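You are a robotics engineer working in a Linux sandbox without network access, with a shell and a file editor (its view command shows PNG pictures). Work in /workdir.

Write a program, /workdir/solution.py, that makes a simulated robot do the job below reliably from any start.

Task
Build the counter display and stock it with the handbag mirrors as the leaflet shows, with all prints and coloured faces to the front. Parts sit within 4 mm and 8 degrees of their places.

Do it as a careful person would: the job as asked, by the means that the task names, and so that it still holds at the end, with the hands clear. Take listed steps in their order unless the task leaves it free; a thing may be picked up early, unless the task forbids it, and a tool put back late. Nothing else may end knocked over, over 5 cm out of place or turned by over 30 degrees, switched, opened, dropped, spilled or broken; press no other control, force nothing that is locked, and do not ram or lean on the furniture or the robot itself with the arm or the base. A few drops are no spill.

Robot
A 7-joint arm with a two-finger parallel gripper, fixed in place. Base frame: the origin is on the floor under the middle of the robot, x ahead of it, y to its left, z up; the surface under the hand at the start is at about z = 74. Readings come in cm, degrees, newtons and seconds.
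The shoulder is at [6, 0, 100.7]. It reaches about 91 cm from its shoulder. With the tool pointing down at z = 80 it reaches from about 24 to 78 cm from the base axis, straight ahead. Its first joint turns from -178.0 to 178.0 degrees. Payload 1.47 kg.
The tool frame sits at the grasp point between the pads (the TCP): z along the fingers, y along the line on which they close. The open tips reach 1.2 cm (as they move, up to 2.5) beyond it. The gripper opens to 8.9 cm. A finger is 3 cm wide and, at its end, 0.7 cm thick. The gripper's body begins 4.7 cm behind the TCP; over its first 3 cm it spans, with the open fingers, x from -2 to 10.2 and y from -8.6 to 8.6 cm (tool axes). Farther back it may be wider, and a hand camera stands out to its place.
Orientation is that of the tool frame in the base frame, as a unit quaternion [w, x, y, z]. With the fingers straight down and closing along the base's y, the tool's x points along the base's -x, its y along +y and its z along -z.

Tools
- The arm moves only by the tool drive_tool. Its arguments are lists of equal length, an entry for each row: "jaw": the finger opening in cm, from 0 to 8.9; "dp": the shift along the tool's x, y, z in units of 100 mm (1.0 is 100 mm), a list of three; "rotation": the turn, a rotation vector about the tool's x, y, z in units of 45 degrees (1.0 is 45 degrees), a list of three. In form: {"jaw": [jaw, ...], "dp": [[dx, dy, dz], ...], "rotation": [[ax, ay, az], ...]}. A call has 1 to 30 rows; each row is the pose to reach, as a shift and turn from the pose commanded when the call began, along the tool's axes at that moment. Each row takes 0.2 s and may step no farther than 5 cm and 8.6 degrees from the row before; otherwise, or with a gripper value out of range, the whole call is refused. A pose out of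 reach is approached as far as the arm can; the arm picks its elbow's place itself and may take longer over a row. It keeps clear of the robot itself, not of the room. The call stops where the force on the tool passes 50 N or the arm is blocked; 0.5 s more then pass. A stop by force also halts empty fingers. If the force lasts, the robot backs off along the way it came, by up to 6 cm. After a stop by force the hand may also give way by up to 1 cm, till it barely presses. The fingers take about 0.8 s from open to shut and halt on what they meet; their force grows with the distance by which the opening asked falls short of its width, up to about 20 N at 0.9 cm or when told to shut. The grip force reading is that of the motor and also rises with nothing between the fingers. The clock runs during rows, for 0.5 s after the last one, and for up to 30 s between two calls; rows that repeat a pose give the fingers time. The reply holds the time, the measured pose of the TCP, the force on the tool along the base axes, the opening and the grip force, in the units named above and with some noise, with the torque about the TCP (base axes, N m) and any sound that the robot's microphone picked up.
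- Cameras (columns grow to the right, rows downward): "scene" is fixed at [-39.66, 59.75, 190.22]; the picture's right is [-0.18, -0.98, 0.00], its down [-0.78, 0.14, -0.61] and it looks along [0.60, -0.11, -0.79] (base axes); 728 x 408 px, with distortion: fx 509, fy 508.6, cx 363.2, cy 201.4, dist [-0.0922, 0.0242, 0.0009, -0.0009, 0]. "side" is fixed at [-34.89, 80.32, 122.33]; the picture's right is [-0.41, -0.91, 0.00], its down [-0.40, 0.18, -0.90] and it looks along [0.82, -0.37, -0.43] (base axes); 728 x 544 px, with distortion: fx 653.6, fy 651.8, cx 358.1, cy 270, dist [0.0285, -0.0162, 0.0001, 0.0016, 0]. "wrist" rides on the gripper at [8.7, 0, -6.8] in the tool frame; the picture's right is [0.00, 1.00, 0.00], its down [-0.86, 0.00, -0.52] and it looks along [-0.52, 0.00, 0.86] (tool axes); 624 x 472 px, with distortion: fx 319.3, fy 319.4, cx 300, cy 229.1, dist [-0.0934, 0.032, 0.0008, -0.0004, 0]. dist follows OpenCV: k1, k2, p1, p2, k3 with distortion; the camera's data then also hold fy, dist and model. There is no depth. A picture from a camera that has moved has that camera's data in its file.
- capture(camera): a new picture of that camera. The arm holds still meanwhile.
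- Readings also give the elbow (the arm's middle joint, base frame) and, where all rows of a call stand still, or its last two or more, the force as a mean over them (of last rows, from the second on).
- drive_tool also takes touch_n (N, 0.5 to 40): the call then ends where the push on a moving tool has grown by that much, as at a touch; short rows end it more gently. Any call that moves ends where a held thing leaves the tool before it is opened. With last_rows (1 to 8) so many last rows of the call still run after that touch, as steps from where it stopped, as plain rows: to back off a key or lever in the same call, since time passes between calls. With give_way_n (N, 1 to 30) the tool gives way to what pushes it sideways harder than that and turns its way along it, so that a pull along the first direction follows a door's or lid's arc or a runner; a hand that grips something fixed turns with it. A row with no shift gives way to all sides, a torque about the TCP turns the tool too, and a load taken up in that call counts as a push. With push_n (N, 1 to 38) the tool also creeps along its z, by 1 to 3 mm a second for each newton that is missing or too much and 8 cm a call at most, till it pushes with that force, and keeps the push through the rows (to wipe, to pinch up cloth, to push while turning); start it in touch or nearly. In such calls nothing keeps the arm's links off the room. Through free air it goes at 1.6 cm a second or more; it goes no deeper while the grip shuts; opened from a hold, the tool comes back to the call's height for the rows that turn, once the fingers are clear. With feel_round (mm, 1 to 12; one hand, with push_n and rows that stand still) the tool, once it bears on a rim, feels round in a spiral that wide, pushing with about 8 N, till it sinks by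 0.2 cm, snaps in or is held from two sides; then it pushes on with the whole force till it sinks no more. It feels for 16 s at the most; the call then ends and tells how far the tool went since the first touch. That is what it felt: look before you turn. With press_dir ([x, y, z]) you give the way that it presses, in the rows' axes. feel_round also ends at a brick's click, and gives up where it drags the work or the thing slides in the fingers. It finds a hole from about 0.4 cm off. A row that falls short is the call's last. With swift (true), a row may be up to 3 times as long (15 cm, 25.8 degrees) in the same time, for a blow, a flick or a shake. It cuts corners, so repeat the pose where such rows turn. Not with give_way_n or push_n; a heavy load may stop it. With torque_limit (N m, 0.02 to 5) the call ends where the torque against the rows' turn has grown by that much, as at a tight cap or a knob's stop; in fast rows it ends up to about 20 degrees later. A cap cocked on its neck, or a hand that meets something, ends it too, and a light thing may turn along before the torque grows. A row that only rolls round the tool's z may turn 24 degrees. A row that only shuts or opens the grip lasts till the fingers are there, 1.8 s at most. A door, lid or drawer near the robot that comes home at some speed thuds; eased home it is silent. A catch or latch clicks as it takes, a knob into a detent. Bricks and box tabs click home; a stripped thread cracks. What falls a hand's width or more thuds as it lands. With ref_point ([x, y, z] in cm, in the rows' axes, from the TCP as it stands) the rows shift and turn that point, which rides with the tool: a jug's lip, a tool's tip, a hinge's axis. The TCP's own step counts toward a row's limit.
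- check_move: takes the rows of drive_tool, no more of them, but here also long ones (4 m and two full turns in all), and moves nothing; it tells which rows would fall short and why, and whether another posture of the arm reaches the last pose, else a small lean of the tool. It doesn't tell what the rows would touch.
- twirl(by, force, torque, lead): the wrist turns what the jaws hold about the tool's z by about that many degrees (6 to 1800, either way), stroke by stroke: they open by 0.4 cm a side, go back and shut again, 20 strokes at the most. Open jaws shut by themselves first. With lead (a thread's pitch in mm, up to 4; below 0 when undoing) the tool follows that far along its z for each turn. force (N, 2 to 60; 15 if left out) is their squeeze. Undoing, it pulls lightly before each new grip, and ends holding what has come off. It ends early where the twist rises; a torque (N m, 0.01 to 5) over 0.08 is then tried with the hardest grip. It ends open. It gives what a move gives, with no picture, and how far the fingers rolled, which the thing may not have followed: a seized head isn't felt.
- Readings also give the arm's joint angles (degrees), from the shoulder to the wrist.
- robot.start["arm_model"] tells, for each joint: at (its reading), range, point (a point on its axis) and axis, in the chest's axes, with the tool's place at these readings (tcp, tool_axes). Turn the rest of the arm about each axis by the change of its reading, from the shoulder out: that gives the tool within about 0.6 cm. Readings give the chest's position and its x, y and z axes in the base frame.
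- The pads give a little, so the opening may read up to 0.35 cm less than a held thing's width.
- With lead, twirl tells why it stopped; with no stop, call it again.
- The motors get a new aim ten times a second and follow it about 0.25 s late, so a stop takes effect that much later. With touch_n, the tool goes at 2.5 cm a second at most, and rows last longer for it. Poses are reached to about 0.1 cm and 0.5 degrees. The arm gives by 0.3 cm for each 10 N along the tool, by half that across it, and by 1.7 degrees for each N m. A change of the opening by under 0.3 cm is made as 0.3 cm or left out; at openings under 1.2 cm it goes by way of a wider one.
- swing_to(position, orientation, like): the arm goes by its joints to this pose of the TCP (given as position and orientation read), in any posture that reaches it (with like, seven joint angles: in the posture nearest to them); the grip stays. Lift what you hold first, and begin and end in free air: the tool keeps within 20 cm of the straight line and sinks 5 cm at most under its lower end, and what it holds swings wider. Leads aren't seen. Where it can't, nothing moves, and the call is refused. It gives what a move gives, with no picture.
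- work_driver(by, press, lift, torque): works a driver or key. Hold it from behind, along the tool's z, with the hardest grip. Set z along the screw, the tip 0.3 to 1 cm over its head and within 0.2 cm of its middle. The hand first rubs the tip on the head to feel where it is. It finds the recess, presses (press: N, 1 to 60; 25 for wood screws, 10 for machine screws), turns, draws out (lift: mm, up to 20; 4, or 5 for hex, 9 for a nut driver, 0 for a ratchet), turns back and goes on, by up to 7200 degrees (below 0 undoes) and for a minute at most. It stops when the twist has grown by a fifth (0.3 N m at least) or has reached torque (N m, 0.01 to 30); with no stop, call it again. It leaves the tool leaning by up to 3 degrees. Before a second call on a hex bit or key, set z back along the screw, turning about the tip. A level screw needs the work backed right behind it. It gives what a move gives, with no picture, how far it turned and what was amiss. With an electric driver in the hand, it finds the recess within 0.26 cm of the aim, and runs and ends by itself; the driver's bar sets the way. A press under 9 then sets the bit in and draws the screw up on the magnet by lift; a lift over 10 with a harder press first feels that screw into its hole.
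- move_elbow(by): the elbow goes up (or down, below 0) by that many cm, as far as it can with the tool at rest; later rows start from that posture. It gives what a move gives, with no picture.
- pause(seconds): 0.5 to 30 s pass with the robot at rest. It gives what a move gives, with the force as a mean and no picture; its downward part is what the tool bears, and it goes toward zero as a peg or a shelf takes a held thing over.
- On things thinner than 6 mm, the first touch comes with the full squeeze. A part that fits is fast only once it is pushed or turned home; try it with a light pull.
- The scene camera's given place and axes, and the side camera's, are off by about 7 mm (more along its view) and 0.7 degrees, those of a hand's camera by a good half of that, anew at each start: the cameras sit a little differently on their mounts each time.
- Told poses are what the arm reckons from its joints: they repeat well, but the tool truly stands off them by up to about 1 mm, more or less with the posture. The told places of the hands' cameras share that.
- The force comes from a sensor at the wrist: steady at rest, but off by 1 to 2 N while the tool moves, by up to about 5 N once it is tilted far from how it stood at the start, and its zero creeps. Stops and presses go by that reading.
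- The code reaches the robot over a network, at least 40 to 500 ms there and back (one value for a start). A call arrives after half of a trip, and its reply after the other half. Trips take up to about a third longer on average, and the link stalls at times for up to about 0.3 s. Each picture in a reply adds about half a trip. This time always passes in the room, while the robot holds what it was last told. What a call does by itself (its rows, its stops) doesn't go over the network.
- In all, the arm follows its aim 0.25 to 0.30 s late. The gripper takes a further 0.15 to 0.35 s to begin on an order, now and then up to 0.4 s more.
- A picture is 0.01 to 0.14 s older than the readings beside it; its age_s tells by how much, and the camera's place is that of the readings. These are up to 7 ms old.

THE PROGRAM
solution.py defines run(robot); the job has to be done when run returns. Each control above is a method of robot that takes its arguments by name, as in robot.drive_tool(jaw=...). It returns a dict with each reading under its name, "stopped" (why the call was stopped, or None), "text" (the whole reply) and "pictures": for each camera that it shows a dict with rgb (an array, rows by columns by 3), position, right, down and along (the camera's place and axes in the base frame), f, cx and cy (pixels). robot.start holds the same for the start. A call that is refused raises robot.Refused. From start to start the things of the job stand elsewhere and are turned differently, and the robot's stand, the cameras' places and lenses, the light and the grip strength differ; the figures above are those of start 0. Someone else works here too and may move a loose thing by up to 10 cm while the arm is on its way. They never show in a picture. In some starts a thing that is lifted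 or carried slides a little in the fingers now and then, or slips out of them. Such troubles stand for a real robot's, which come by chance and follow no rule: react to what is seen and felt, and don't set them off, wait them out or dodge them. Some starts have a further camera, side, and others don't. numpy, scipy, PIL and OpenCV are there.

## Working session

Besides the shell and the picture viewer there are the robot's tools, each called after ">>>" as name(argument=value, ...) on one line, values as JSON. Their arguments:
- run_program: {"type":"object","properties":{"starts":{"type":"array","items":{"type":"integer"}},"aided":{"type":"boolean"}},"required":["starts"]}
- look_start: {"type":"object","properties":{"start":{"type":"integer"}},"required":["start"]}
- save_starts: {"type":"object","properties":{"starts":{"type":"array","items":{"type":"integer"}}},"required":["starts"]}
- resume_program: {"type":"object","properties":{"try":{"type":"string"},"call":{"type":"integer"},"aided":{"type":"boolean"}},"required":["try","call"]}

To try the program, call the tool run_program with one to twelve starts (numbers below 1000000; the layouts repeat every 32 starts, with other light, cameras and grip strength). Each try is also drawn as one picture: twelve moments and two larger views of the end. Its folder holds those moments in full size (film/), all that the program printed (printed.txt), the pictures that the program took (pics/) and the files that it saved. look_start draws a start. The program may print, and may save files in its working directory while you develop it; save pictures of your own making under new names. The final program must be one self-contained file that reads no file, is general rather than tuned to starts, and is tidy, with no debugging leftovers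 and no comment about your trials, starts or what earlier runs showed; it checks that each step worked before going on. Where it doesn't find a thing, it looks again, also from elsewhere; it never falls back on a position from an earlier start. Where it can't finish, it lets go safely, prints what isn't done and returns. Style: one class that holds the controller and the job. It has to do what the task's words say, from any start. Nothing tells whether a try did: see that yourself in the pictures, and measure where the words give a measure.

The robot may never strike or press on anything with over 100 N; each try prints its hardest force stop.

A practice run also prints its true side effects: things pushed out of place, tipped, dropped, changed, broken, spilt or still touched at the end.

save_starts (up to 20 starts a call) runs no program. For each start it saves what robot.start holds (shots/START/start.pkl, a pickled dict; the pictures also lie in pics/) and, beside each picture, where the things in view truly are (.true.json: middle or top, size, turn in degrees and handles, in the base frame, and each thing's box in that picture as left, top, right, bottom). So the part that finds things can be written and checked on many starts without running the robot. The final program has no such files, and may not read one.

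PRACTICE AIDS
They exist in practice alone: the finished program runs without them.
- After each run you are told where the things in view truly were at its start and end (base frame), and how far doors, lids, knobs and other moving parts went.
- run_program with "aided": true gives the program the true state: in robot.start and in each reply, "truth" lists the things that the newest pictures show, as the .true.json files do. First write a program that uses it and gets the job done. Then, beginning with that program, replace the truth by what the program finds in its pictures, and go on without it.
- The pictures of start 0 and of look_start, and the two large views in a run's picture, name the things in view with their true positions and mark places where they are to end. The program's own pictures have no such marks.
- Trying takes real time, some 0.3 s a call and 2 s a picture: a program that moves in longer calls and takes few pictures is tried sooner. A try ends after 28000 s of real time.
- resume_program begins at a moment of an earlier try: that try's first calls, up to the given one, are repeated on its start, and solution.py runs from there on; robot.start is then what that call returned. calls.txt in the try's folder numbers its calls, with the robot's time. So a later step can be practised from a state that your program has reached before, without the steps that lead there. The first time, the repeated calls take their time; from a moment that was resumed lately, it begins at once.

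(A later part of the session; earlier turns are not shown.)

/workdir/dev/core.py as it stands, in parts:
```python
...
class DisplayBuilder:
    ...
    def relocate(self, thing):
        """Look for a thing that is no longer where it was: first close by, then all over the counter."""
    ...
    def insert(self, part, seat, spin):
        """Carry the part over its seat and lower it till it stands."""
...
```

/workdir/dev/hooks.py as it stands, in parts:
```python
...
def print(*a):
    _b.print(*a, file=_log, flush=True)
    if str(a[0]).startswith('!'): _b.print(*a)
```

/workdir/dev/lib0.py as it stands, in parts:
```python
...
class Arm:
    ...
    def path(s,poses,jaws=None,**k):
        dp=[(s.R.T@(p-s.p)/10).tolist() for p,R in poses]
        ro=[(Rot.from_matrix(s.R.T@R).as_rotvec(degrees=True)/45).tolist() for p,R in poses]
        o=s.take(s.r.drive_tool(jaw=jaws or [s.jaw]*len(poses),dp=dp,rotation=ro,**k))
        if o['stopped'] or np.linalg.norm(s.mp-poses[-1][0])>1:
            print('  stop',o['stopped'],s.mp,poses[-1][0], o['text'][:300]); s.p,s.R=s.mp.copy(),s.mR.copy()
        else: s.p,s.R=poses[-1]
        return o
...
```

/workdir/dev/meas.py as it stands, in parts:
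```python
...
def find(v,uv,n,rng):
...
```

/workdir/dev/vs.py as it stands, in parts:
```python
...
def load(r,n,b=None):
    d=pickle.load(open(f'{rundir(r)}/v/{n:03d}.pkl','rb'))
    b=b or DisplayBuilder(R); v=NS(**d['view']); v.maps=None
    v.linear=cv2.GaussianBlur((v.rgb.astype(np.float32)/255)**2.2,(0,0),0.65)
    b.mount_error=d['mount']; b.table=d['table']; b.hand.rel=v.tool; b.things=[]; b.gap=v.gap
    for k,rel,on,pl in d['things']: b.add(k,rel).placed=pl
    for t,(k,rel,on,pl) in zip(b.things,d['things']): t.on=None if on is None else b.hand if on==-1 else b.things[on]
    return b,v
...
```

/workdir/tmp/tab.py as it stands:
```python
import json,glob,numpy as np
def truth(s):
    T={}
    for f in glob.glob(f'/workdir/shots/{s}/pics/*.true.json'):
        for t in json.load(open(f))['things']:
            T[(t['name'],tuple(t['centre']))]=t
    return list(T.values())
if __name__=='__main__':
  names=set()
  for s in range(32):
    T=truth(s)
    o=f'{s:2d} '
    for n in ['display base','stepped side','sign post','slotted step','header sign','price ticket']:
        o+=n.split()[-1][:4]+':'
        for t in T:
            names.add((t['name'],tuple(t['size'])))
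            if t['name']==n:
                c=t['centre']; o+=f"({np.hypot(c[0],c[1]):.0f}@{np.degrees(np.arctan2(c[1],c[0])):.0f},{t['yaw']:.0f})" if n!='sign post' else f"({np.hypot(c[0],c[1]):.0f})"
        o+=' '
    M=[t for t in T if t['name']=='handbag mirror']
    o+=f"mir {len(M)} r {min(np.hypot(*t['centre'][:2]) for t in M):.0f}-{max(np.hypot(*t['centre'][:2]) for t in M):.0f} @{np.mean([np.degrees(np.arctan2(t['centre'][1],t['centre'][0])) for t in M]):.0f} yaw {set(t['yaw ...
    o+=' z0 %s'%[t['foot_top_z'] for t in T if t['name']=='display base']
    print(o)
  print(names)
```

View /workdir/tmp/a.png

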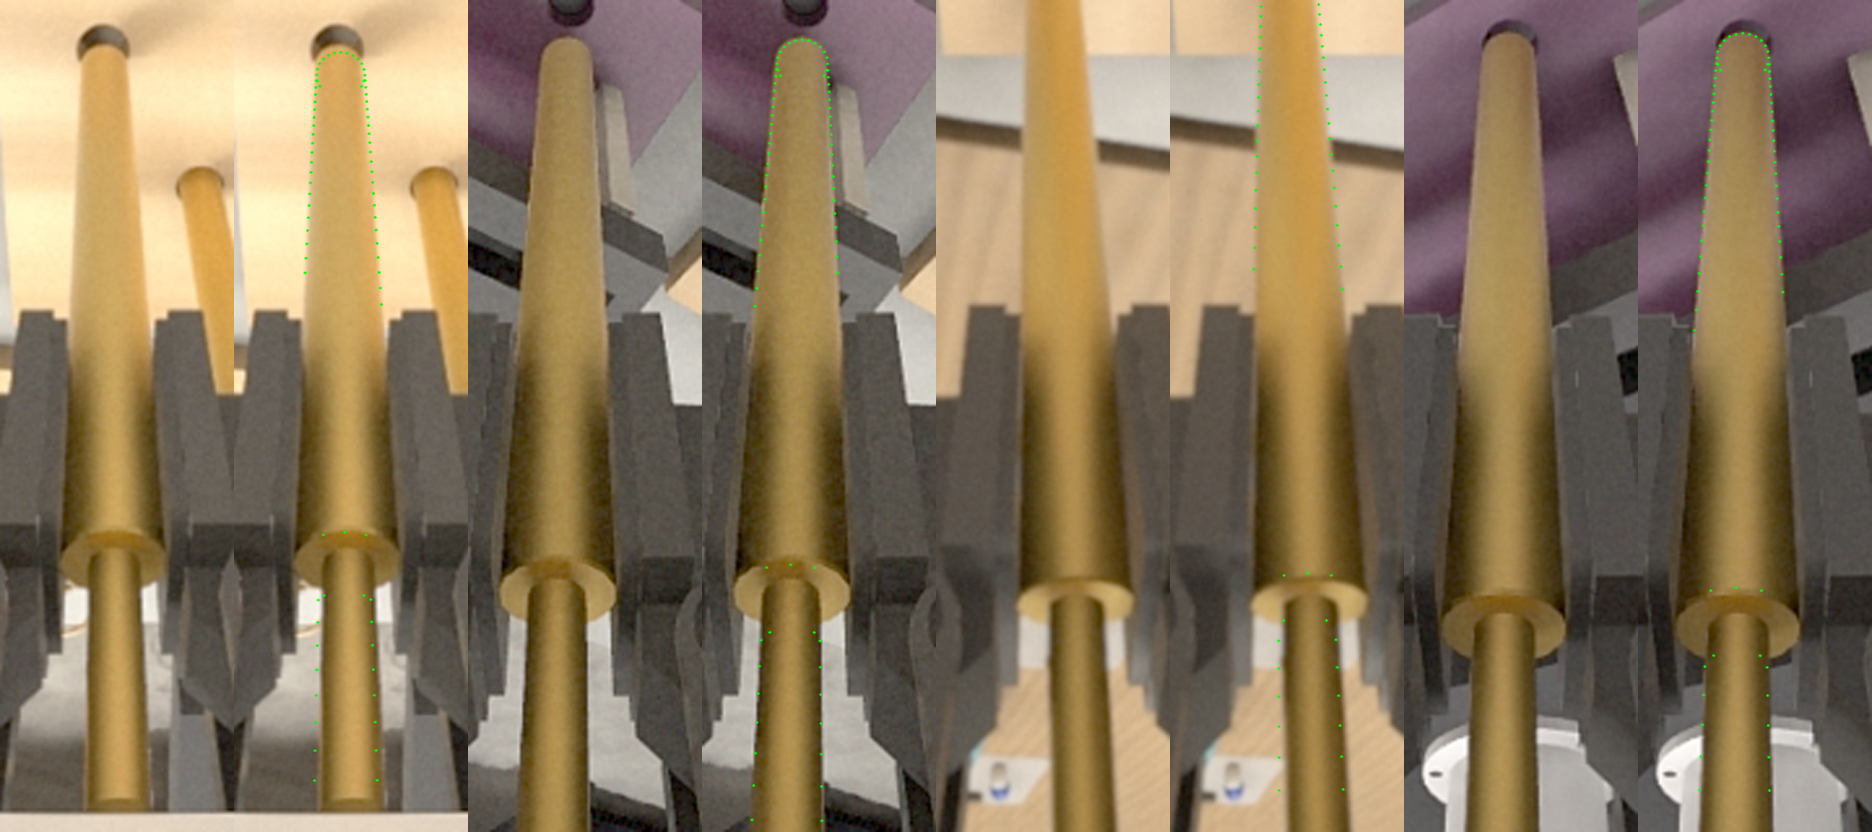

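```bash
cd /workdir && grep "^mount" runs/017_start*/log.txt | cut -c6-; awk '/== header/{f=1} /== pink/{f=0} f' runs/017_start60/log.txt | cut -c1-175
```

```text
017_start32/log.txt:mount [-0.37, -0.27, -0.34, -0.8, 0.13, -0.64] table 74.13
017_start33/log.txt:mount [0.19, -0.45, -0.79, -0.15, 0.13, -0.07] table 74.05
017_start36/log.txt:mount [-0.34, 0.03, 0.37, -0.26, -0.08, 0.12] table 74.06
017_start40/log.txt:mount [0.1, -0.27, -0.21, -0.42, 0.27, 0.12] table 74.04
017_start41/log.txt:mount [0.22, 0.51, -0.21, 0.03, 0.04, 0.2] table 74.03
017_start42/log.txt:mount [0.13, -0.1, 0.85, -0.39, -0.25, 0.01] table 74.03
017_start51/log.txt:mount [0.45, 0.3, 0.69, 0.07, 0.15, 0.04] table 74.01
017_start56/log.txt:mount [0.1, 0.15, 0.8, 0.49, 0.01, -0.04] table 74.06
017_start58/log.txt:mount [0.45, -0.39, 0.38, -0.1, 0.44, -0.18] table 73.98
017_start60/log.txt:mount [-0.44, 0.3, -0.34, -0.29, 0.43, -0.21] table 74.03
017_start61/log.txt:mount [0.31, 0.26, -0.51, -0.06, 0.43, -0.46] table 74.08
== header sign 435.1
 plan header cost 0.14 grip [0.0, 0.0, 4.2] look [-1.  0. -0.] z [ 0.  0. -1.] open 2.6 0.0s
   fit header+0 v[61] share 0.80 n 155 d [0.04, 0.03, 0.03, 0.12, -0.08, 0.18] sd [0.01, 0.01, 0.03, 0.13, 0.14, 0.05] 0.3s
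     glide 0.5 {'touch_n': 6} err [-0.02, 0.02, -0.02, 0.0, -0.18, -0.06] F [-0.2 -0.3  0.2]
   fit header+0 v[62] share 0.71 n 140 d [-0.01, 0.02, -0.11, 0.12, -0.0, -0.07] sd [0.01, 0.01, 0.04, 0.1, 0.14, 0.03] 0.4s
     shut 0.48 26.3 [-0.21 -0.4  -0.05]
     TRUTH v63 header sign off(tool axes) [ 0.04 -0.01 -0.15] dz 0.15 tilt 1 vs 0 yaw 0 gap 0.48
   fit header*+0 v[63] share 0.58 n 60 d [0.01, 0.02, -0.0, 0.07, 0.01, -0.05] sd [0.01, 0.01, 0.01, 0.12, 0.18, 0.06] 0.4s
   fit header*+0 v[63] share 0.87 n 63 d [-0.0, 0.1, 0.36, -1.97, 1.02, -0.18] sd [0.0, 0.01, 0.02, 0.12, 0.17, 0.05] 0.1s
     note across 0.26 along 0.24 turn 1.0 gain 0.28
     TRUTH v64 header sign off(tool axes) [-0.04 -0.06 -0.47] dz 0.47 tilt 2 vs 0 yaw 0 gap 0.48
   fit base+8 v[64] share 0.77 n 870 d [-0.02, 0.01, -0.02, 0.02, 0.04, -0.04] sd [0.02, 0.02, 0.04, 0.09, 0.12, 0.07] 0.3s
   fit post+0 v[64] share 0.00 n 0 d [0.0, 0.0, 0.0, -0.0, 0.0, -0.0] sd [0.08, 0.08, 0.03, 0.4, 0.4, 0.6] 0.0s
   fit post+0 v[64] share 0.00 n 0 d [0.0, 0.0, 0.0, -0.0, 0.0, -0.0] sd [0.08, 0.08, 0.03, 0.4, 0.4, 0.6] 0.0s
   fit header*+0 v[64] share 0.77 n 60 d [0.0, 0.01, 0.0, -0.01, -0.01, 0.0] sd [0.01, 0.01, 0.01, 0.1, 0.17, 0.06] 0.0s
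   fit header*+0 v[64] share 0.88 n 58 d [0.01, 0.04, 0.02, -1.58, 0.08, 0.01] sd [0.03, 0.01, 0.16, 0.09, 1.19, 0.11] 0.0s
     note across 0.02 along 0.01 turn 0.1 gain 0.11
     TRUTH v65 header sign off(tool axes) [-0.01  0.08 -0.15] dz 0.15 tilt 0 vs 0 yaw 0 gap 0.48
   fit base+8 v[65] share 0.78 n 800 d [-0.02, 0.01, -0.01, 0.01, 0.05, 0.06] sd [0.02, 0.02, 0.03, 0.08, 0.11, 0.07] 0.2s
   fit post+0 v[65] share 0.00 n 0 d [-0.0, 0.0, 0.0, 0.0, -0.0, 0.0] sd [0.08, 0.08, 0.03, 0.4, 0.4, 0.6] 0.0s
   fit post+0 v[65] share 0.59 n 15 d [-0.0, 0.12, -0.0, -0.17, -0.0, 0.0] sd [0.08, 0.04, 0.03, 0.34, 0.4, 0.6] 0.0s
   fit header*+0 v[65] share 0.74 n 60 d [0.0, 0.01, -0.0, -0.0, 0.01, -0.0] sd [0.01, 0.01, 0.01, 0.1, 0.17, 0.06] 0.1s
   fit header*+0 v[65] share 0.85 n 58 d [0.0, 0.05, -0.0, -1.58, 0.0, -0.0] sd [0.03, 0.01, 0.17, 0.09, 1.23, 0.11] 0.1s
     note across 0.00 along -0.00 turn 0.0 gain 0.11
   reply t 481.9 stopped in row 10: the force on the tool changed by as much as was ask []
     glide 0.1 {'touch_n': 5} err [0.08, 0.02, 0.48, 0.01, 0.16, -0.22] F [-0.4 -0.4  0.3]
     seated [-0.03, 0.09, -0.02, -0.16, 0.0, -0.22]
   fit base+9 v[66] share 0.74 n 1092 d [0.02, -0.01, -0.01, 0.04, 0.03, -0.03] sd [0.03, 0.02, 0.04, 0.06, 0.09, 0.06] 0.5s
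   fit header+0 v[66] share 0.87 n 151 d [0.06, 0.05, 0.01, 0.57, -0.33, -0.12] sd [0.02, 0.01, 0.03, 0.09, 0.21, 0.04] 0.1s
```

```bash
cd /workdir && ls runs/017_start60 runs/017_start60/film | head -40; cat runs/017_start60/printed.txt | head; python3 - <<'E'
import pickle,glob,numpy as np
for d in sorted(glob.glob('/workdir/runs/01[67]_start*')):
    out=[]
    for f in sorted(glob.glob(d+'/v/*.pkl'))[66::6]:
        T=pickle.load(open(f,'rb'))['view'].get('truth') or []
        g=lambda n:[t for t in T if t['name']==n]
        if g('header sign') and g('display base') and len(g('sign post'))==2:
            B=g('display base')[0]; a=np.radians(B['yaw']); R=np.array([[np.cos(a),np.sin(a),0],[-np.sin(a),np.cos(a),0],[0,0,1]])
            rel=lambda t:R@(np.array(t['centre'])-B['centre'])
            h=rel(g('header sign')[0])
            if h[2]>15: out.append(np.r_[h,np.array(sorted(map(lambda t:rel(t).tolist(),g('sign post')))).ravel()])
    if out: print(d[-11:],np.mean(out,0).round(2),len(out))
E
```

```text
runs/017_start60:
calls.txt
film
film.png
log.txt
pics
printed.txt
solution.py
v

runs/017_start60/film:
00_0s.png
01_47s.png
02_77s.png
03_116s.png
04_147s.png
05_185s.png
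06_234s.png
07_291s.png
08_365s.png
09_505s.png
10_624s.png
11_725s.png
! trouble blue mirror of the top row the blue does not go in 707.1
! at [48.23, -2.72, 93.65] gap 2.96
016_start34 [-0.1   7.96 18.9  -8.46  8.07  9.45  8.5   8.03  9.42] 10
016_start36 [ 0.2   7.95 20.03 -8.43  7.99  9.47  8.52  7.97  9.47] 3
016_start37 [ 0.07  8.   19.23 -8.44  8.15  9.4   8.56  7.95  9.4 ] 10
016_start38 [-0.05  8.01 18.9  -8.55  8.04  9.4   8.45  7.98  9.4 ] 10
016_start39 [ 0.03  7.94 18.9  -8.51  8.03  9.5   8.47  7.86  9.5 ] 10
017_start32 [-0.    7.93 18.9  -8.52  8.07  9.4   8.47  7.92  9.4 ] 10
017_start36 [ 1.00e-02  7.94e+00  1.89e+01 -8.43e+00  7.99e+00  9.40e+00  8.52e+00
  7.97e+00  9.40e+00] 13
017_start40 [-0.02  8.04 18.9  -8.51  7.98  9.4   8.47  8.1   9.4 ] 10
017_start41 [-0.06  8.02 18.9  -8.48  8.03  9.4   8.56  8.02  9.4 ] 6
017_start42 [-0.04  7.86 18.9  -8.49  7.99  9.4   8.53  7.92  9.4 ] 10
017_start56 [-0.04  7.9  18.9  -8.5   7.96  9.4   8.53  8.05  9.4 ] 10
017_start58 [ 1.00e-02  7.92e+00  1.89e+01 -8.48e+00  7.91e+00  9.40e+00  8.50e+00
  7.94e+00  9.40e+00] 10
017_start60 [ 0.04  8.01 18.9  -8.38  8.01  9.4   8.53  8.    9.4 ] 6
017_start61 [-0.14  8.07 18.9  -8.57  7.98  9.4   8.49  8.12  9.42] 10
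```

```bash
cd /workdir && for s in 36 37; do awk '/== header/{f=1} /== pink/{f=0} f' runs/016_start$s/log.txt | grep -v "fit post" | cut -c1-175 | tail -16; echo; done
```

```text
     TRUTH v70 header sign off(tool axes) [ 0.13 -0.08  0.13] dz -0.15 tilt 10 vs 10 yaw -0 gap 0.48
   fit header*+0 v[70] share 0.82 n 57 d [0.02, 0.04, 0.0, -1.11, -0.11, 0.12] sd [0.01, 0.01, 0.01, 0.08, 0.17, 0.05] 0.2s
   fit header*+0 v[70] share 0.91 n 58 d [-0.03, 0.04, 0.15, -1.03, -1.71, 0.17] sd [0.01, 0.01, 0.02, 0.08, 0.15, 0.04] 0.0s
     TRUTH v71 header sign off(tool axes) [ 0.1  -0.12  0.09] dz -0.09 tilt 1 vs 0 yaw 0 gap 0.48
   fit base+8 v[71] share 0.79 n 896 d [0.07, 0.02, -0.03, -0.01, 0.02, -0.04] sd [0.03, 0.02, 0.04, 0.09, 0.12, 0.07] 0.3s
   fit header*+0 v[71] share 0.76 n 59 d [0.03, 0.01, 0.0, -0.24, -0.09, 0.08] sd [0.01, 0.01, 0.01, 0.11, 0.17, 0.05] 0.0s
   fit header*+0 v[71] share 0.78 n 60 d [0.04, 0.01, -0.04, -0.33, -0.3, 0.1] sd [0.01, 0.01, 0.03, 0.13, 0.24, 0.05] 0.1s
     TRUTH v72 header sign off(tool axes) [-0.02 -0.03  0.14] dz -0.14 tilt 0 vs 0 yaw 0 gap 0.48
   fit base+8 v[72] share 0.80 n 800 d [-0.0, -0.03, -0.02, 0.0, -0.01, 0.03] sd [0.02, 0.02, 0.04, 0.08, 0.11, 0.06] 0.3s
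   fit header*+0 v[72] share 0.73 n 59 d [0.03, 0.01, 0.0, -0.09, -0.09, 0.09] sd [0.01, 0.01, 0.01, 0.12, 0.17, 0.05] 0.0s
   fit header*+0 v[72] share 0.76 n 60 d [0.04, 0.01, -0.03, -0.25, -0.33, 0.13] sd [0.01, 0.01, 0.04, 0.13, 0.26, 0.06] 0.0s
   reply t 449.1 stopped in row 7: the force on the tool changed by as much as was aske []
     glide 0.1 {'touch_n': 3} err [0.02, 0.02, 0.7, -0.09, -0.13, -0.16] F [-0.9 -0.4 -0.1]
     seated [0.01, 0.05, 0.2, 0.03, -0.16, -0.16]
   fit base+9 v[73] share 0.77 n 1093 d [0.01, 0.0, 0.01, -0.04, -0.01, -0.12] sd [0.03, 0.02, 0.04, 0.06, 0.09, 0.06] 0.3s
   fit header+0 v[73] share 0.87 n 148 d [0.01, 0.03, -0.0, 0.35, -0.32, -0.2] sd [0.02, 0.01, 0.03, 0.08, 0.26, 0.03] 0.1s

     glide 0.1 {'touch_n': 3} err [0.02, -0.09, 1.01, -0.03, -0.07, -0.09] F [ 0.1  0.6 -1.1]
     TRUTH v66 header sign off(tool axes) [-0.15  0.11  0.27] dz -0.30 tilt 1 vs 0 yaw 0 gap 0.47
   fit base+8 v[66] share 0.89 n 790 d [0.01, 0.02, -0.01, -0.01, -0.03, 0.01] sd [0.02, 0.02, 0.03, 0.08, 0.11, 0.07] 0.5s
   fit header*+0 v[66] share 0.79 n 69 d [-0.01, 0.02, -0.0, 0.04, -0.04, 0.04] sd [0.02, 0.01, 0.01, 0.1, 0.18, 0.14] 0.0s
   fit header*+0 v[66] share 0.91 n 69 d [-0.13, 0.02, 0.25, 0.06, -0.38, 0.11] sd [0.04, 0.01, 0.09, 0.11, 0.65, 0.14] 0.0s
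   reply t 434.5 stopped in row 3: the force on the tool changed by as much as was aske []
     glide 0.1 {'touch_n': 3} err [0.05, -0.06, 0.96, -0.27, 0.15, 0.12] F [ 0.   0.4 -0.3]
     TRUTH v67 header sign off(tool axes) [-0.21  0.04  0.32] dz -0.38 tilt 1 vs 0 yaw 0 gap 0.47
   fit base+8 v[67] share 0.88 n 800 d [0.01, -0.01, -0.0, 0.04, -0.02, 0.03] sd [0.02, 0.02, 0.03, 0.08, 0.11, 0.07] 0.5s
   fit header*+0 v[67] share 0.81 n 69 d [-0.02, 0.02, -0.0, 0.03, -0.07, 0.05] sd [0.02, 0.01, 0.01, 0.1, 0.18, 0.14] 0.1s
   fit header*+0 v[67] share 0.92 n 69 d [-0.07, 0.02, 0.16, 0.08, -1.46, 0.12] sd [0.03, 0.01, 0.08, 0.11, 0.47, 0.15] 0.2s
   reply t 446.4 stopped in row 3: the force on the tool changed by as much as was aske []
     glide 0.1 {'touch_n': 3} err [0.03, -0.11, 0.9, -0.71, 0.12, -0.05] F [ 0.2  0.6 -0.9]
     seated [-0.17, 0.07, 0.39, 0.1, 0.74, 0.22]
   fit base+9 v[68] share 0.75 n 1208 d [0.0, 0.0, 0.01, -0.05, 0.0, -0.05] sd [0.02, 0.02, 0.04, 0.07, 0.11, 0.07] 0.3s
   fit header+0 v[68] share 0.88 n 133 d [0.07, 0.22, 0.01, 0.01, 0.08, 0.92] sd [0.02, 0.01, 0.02, 0.13, 0.36, 0.04] 0.1s
```

```bash
cd /workdir && cp dev/core.py dev/core_v1.py
python3 - <<'E'
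import sys; sys.path.insert(0,'/workdir/tmp')
from tab import truth
for t in truth(16): print(t['name'],t['size'], {k:v for k,v in t.items() if k not in('name','size','centre','box')} if 'mirror' in t['name'] else '')
E
```

```text
display base [27.0, 20.0, 2.1] 
stepped side [0.8, 12.6, 10.1] 
sign post [1.4, 1.4, 19.3] 
stepped side [0.8, 12.6, 10.1] 
sign post [1.4, 1.4, 19.3] 
slotted step [25.0, 3.6, 1.8] 
slotted step [25.0, 3.6, 1.8] 
slotted step [25.0, 3.6, 1.8] 
header sign [18.4, 1.4, 5.5] 
price ticket [8.0, 0.4, 3.2] 
handbag mirror [5.8, 1.0, 6.1] {'yaw': -98.0, 'tilt': 0, 'foot_top_z': [74.6, 80.7]}
handbag mirror [5.8, 1.0, 6.1] {'yaw': -98.0, 'tilt': 0, 'foot_top_z': [74.6, 80.7]}
handbag mirror [5.8, 1.0, 6.1] {'yaw': -98.0, 'tilt': 0, 'foot_top_z': [74.6, 80.7]}
handbag mirror [5.8, 1.0, 6.1] {'yaw': -98.0, 'tilt': 0, 'foot_top_z': [74.6, 80.7]}
handbag mirror [5.8, 1.0, 6.1] {'yaw': -98.0, 'tilt': 0, 'foot_top_z': [74.6, 80.7]}
handbag mirror [5.8, 1.0, 6.1] {'yaw': -98.0, 'tilt': 0, 'foot_top_z': [74.6, 80.7]}
```

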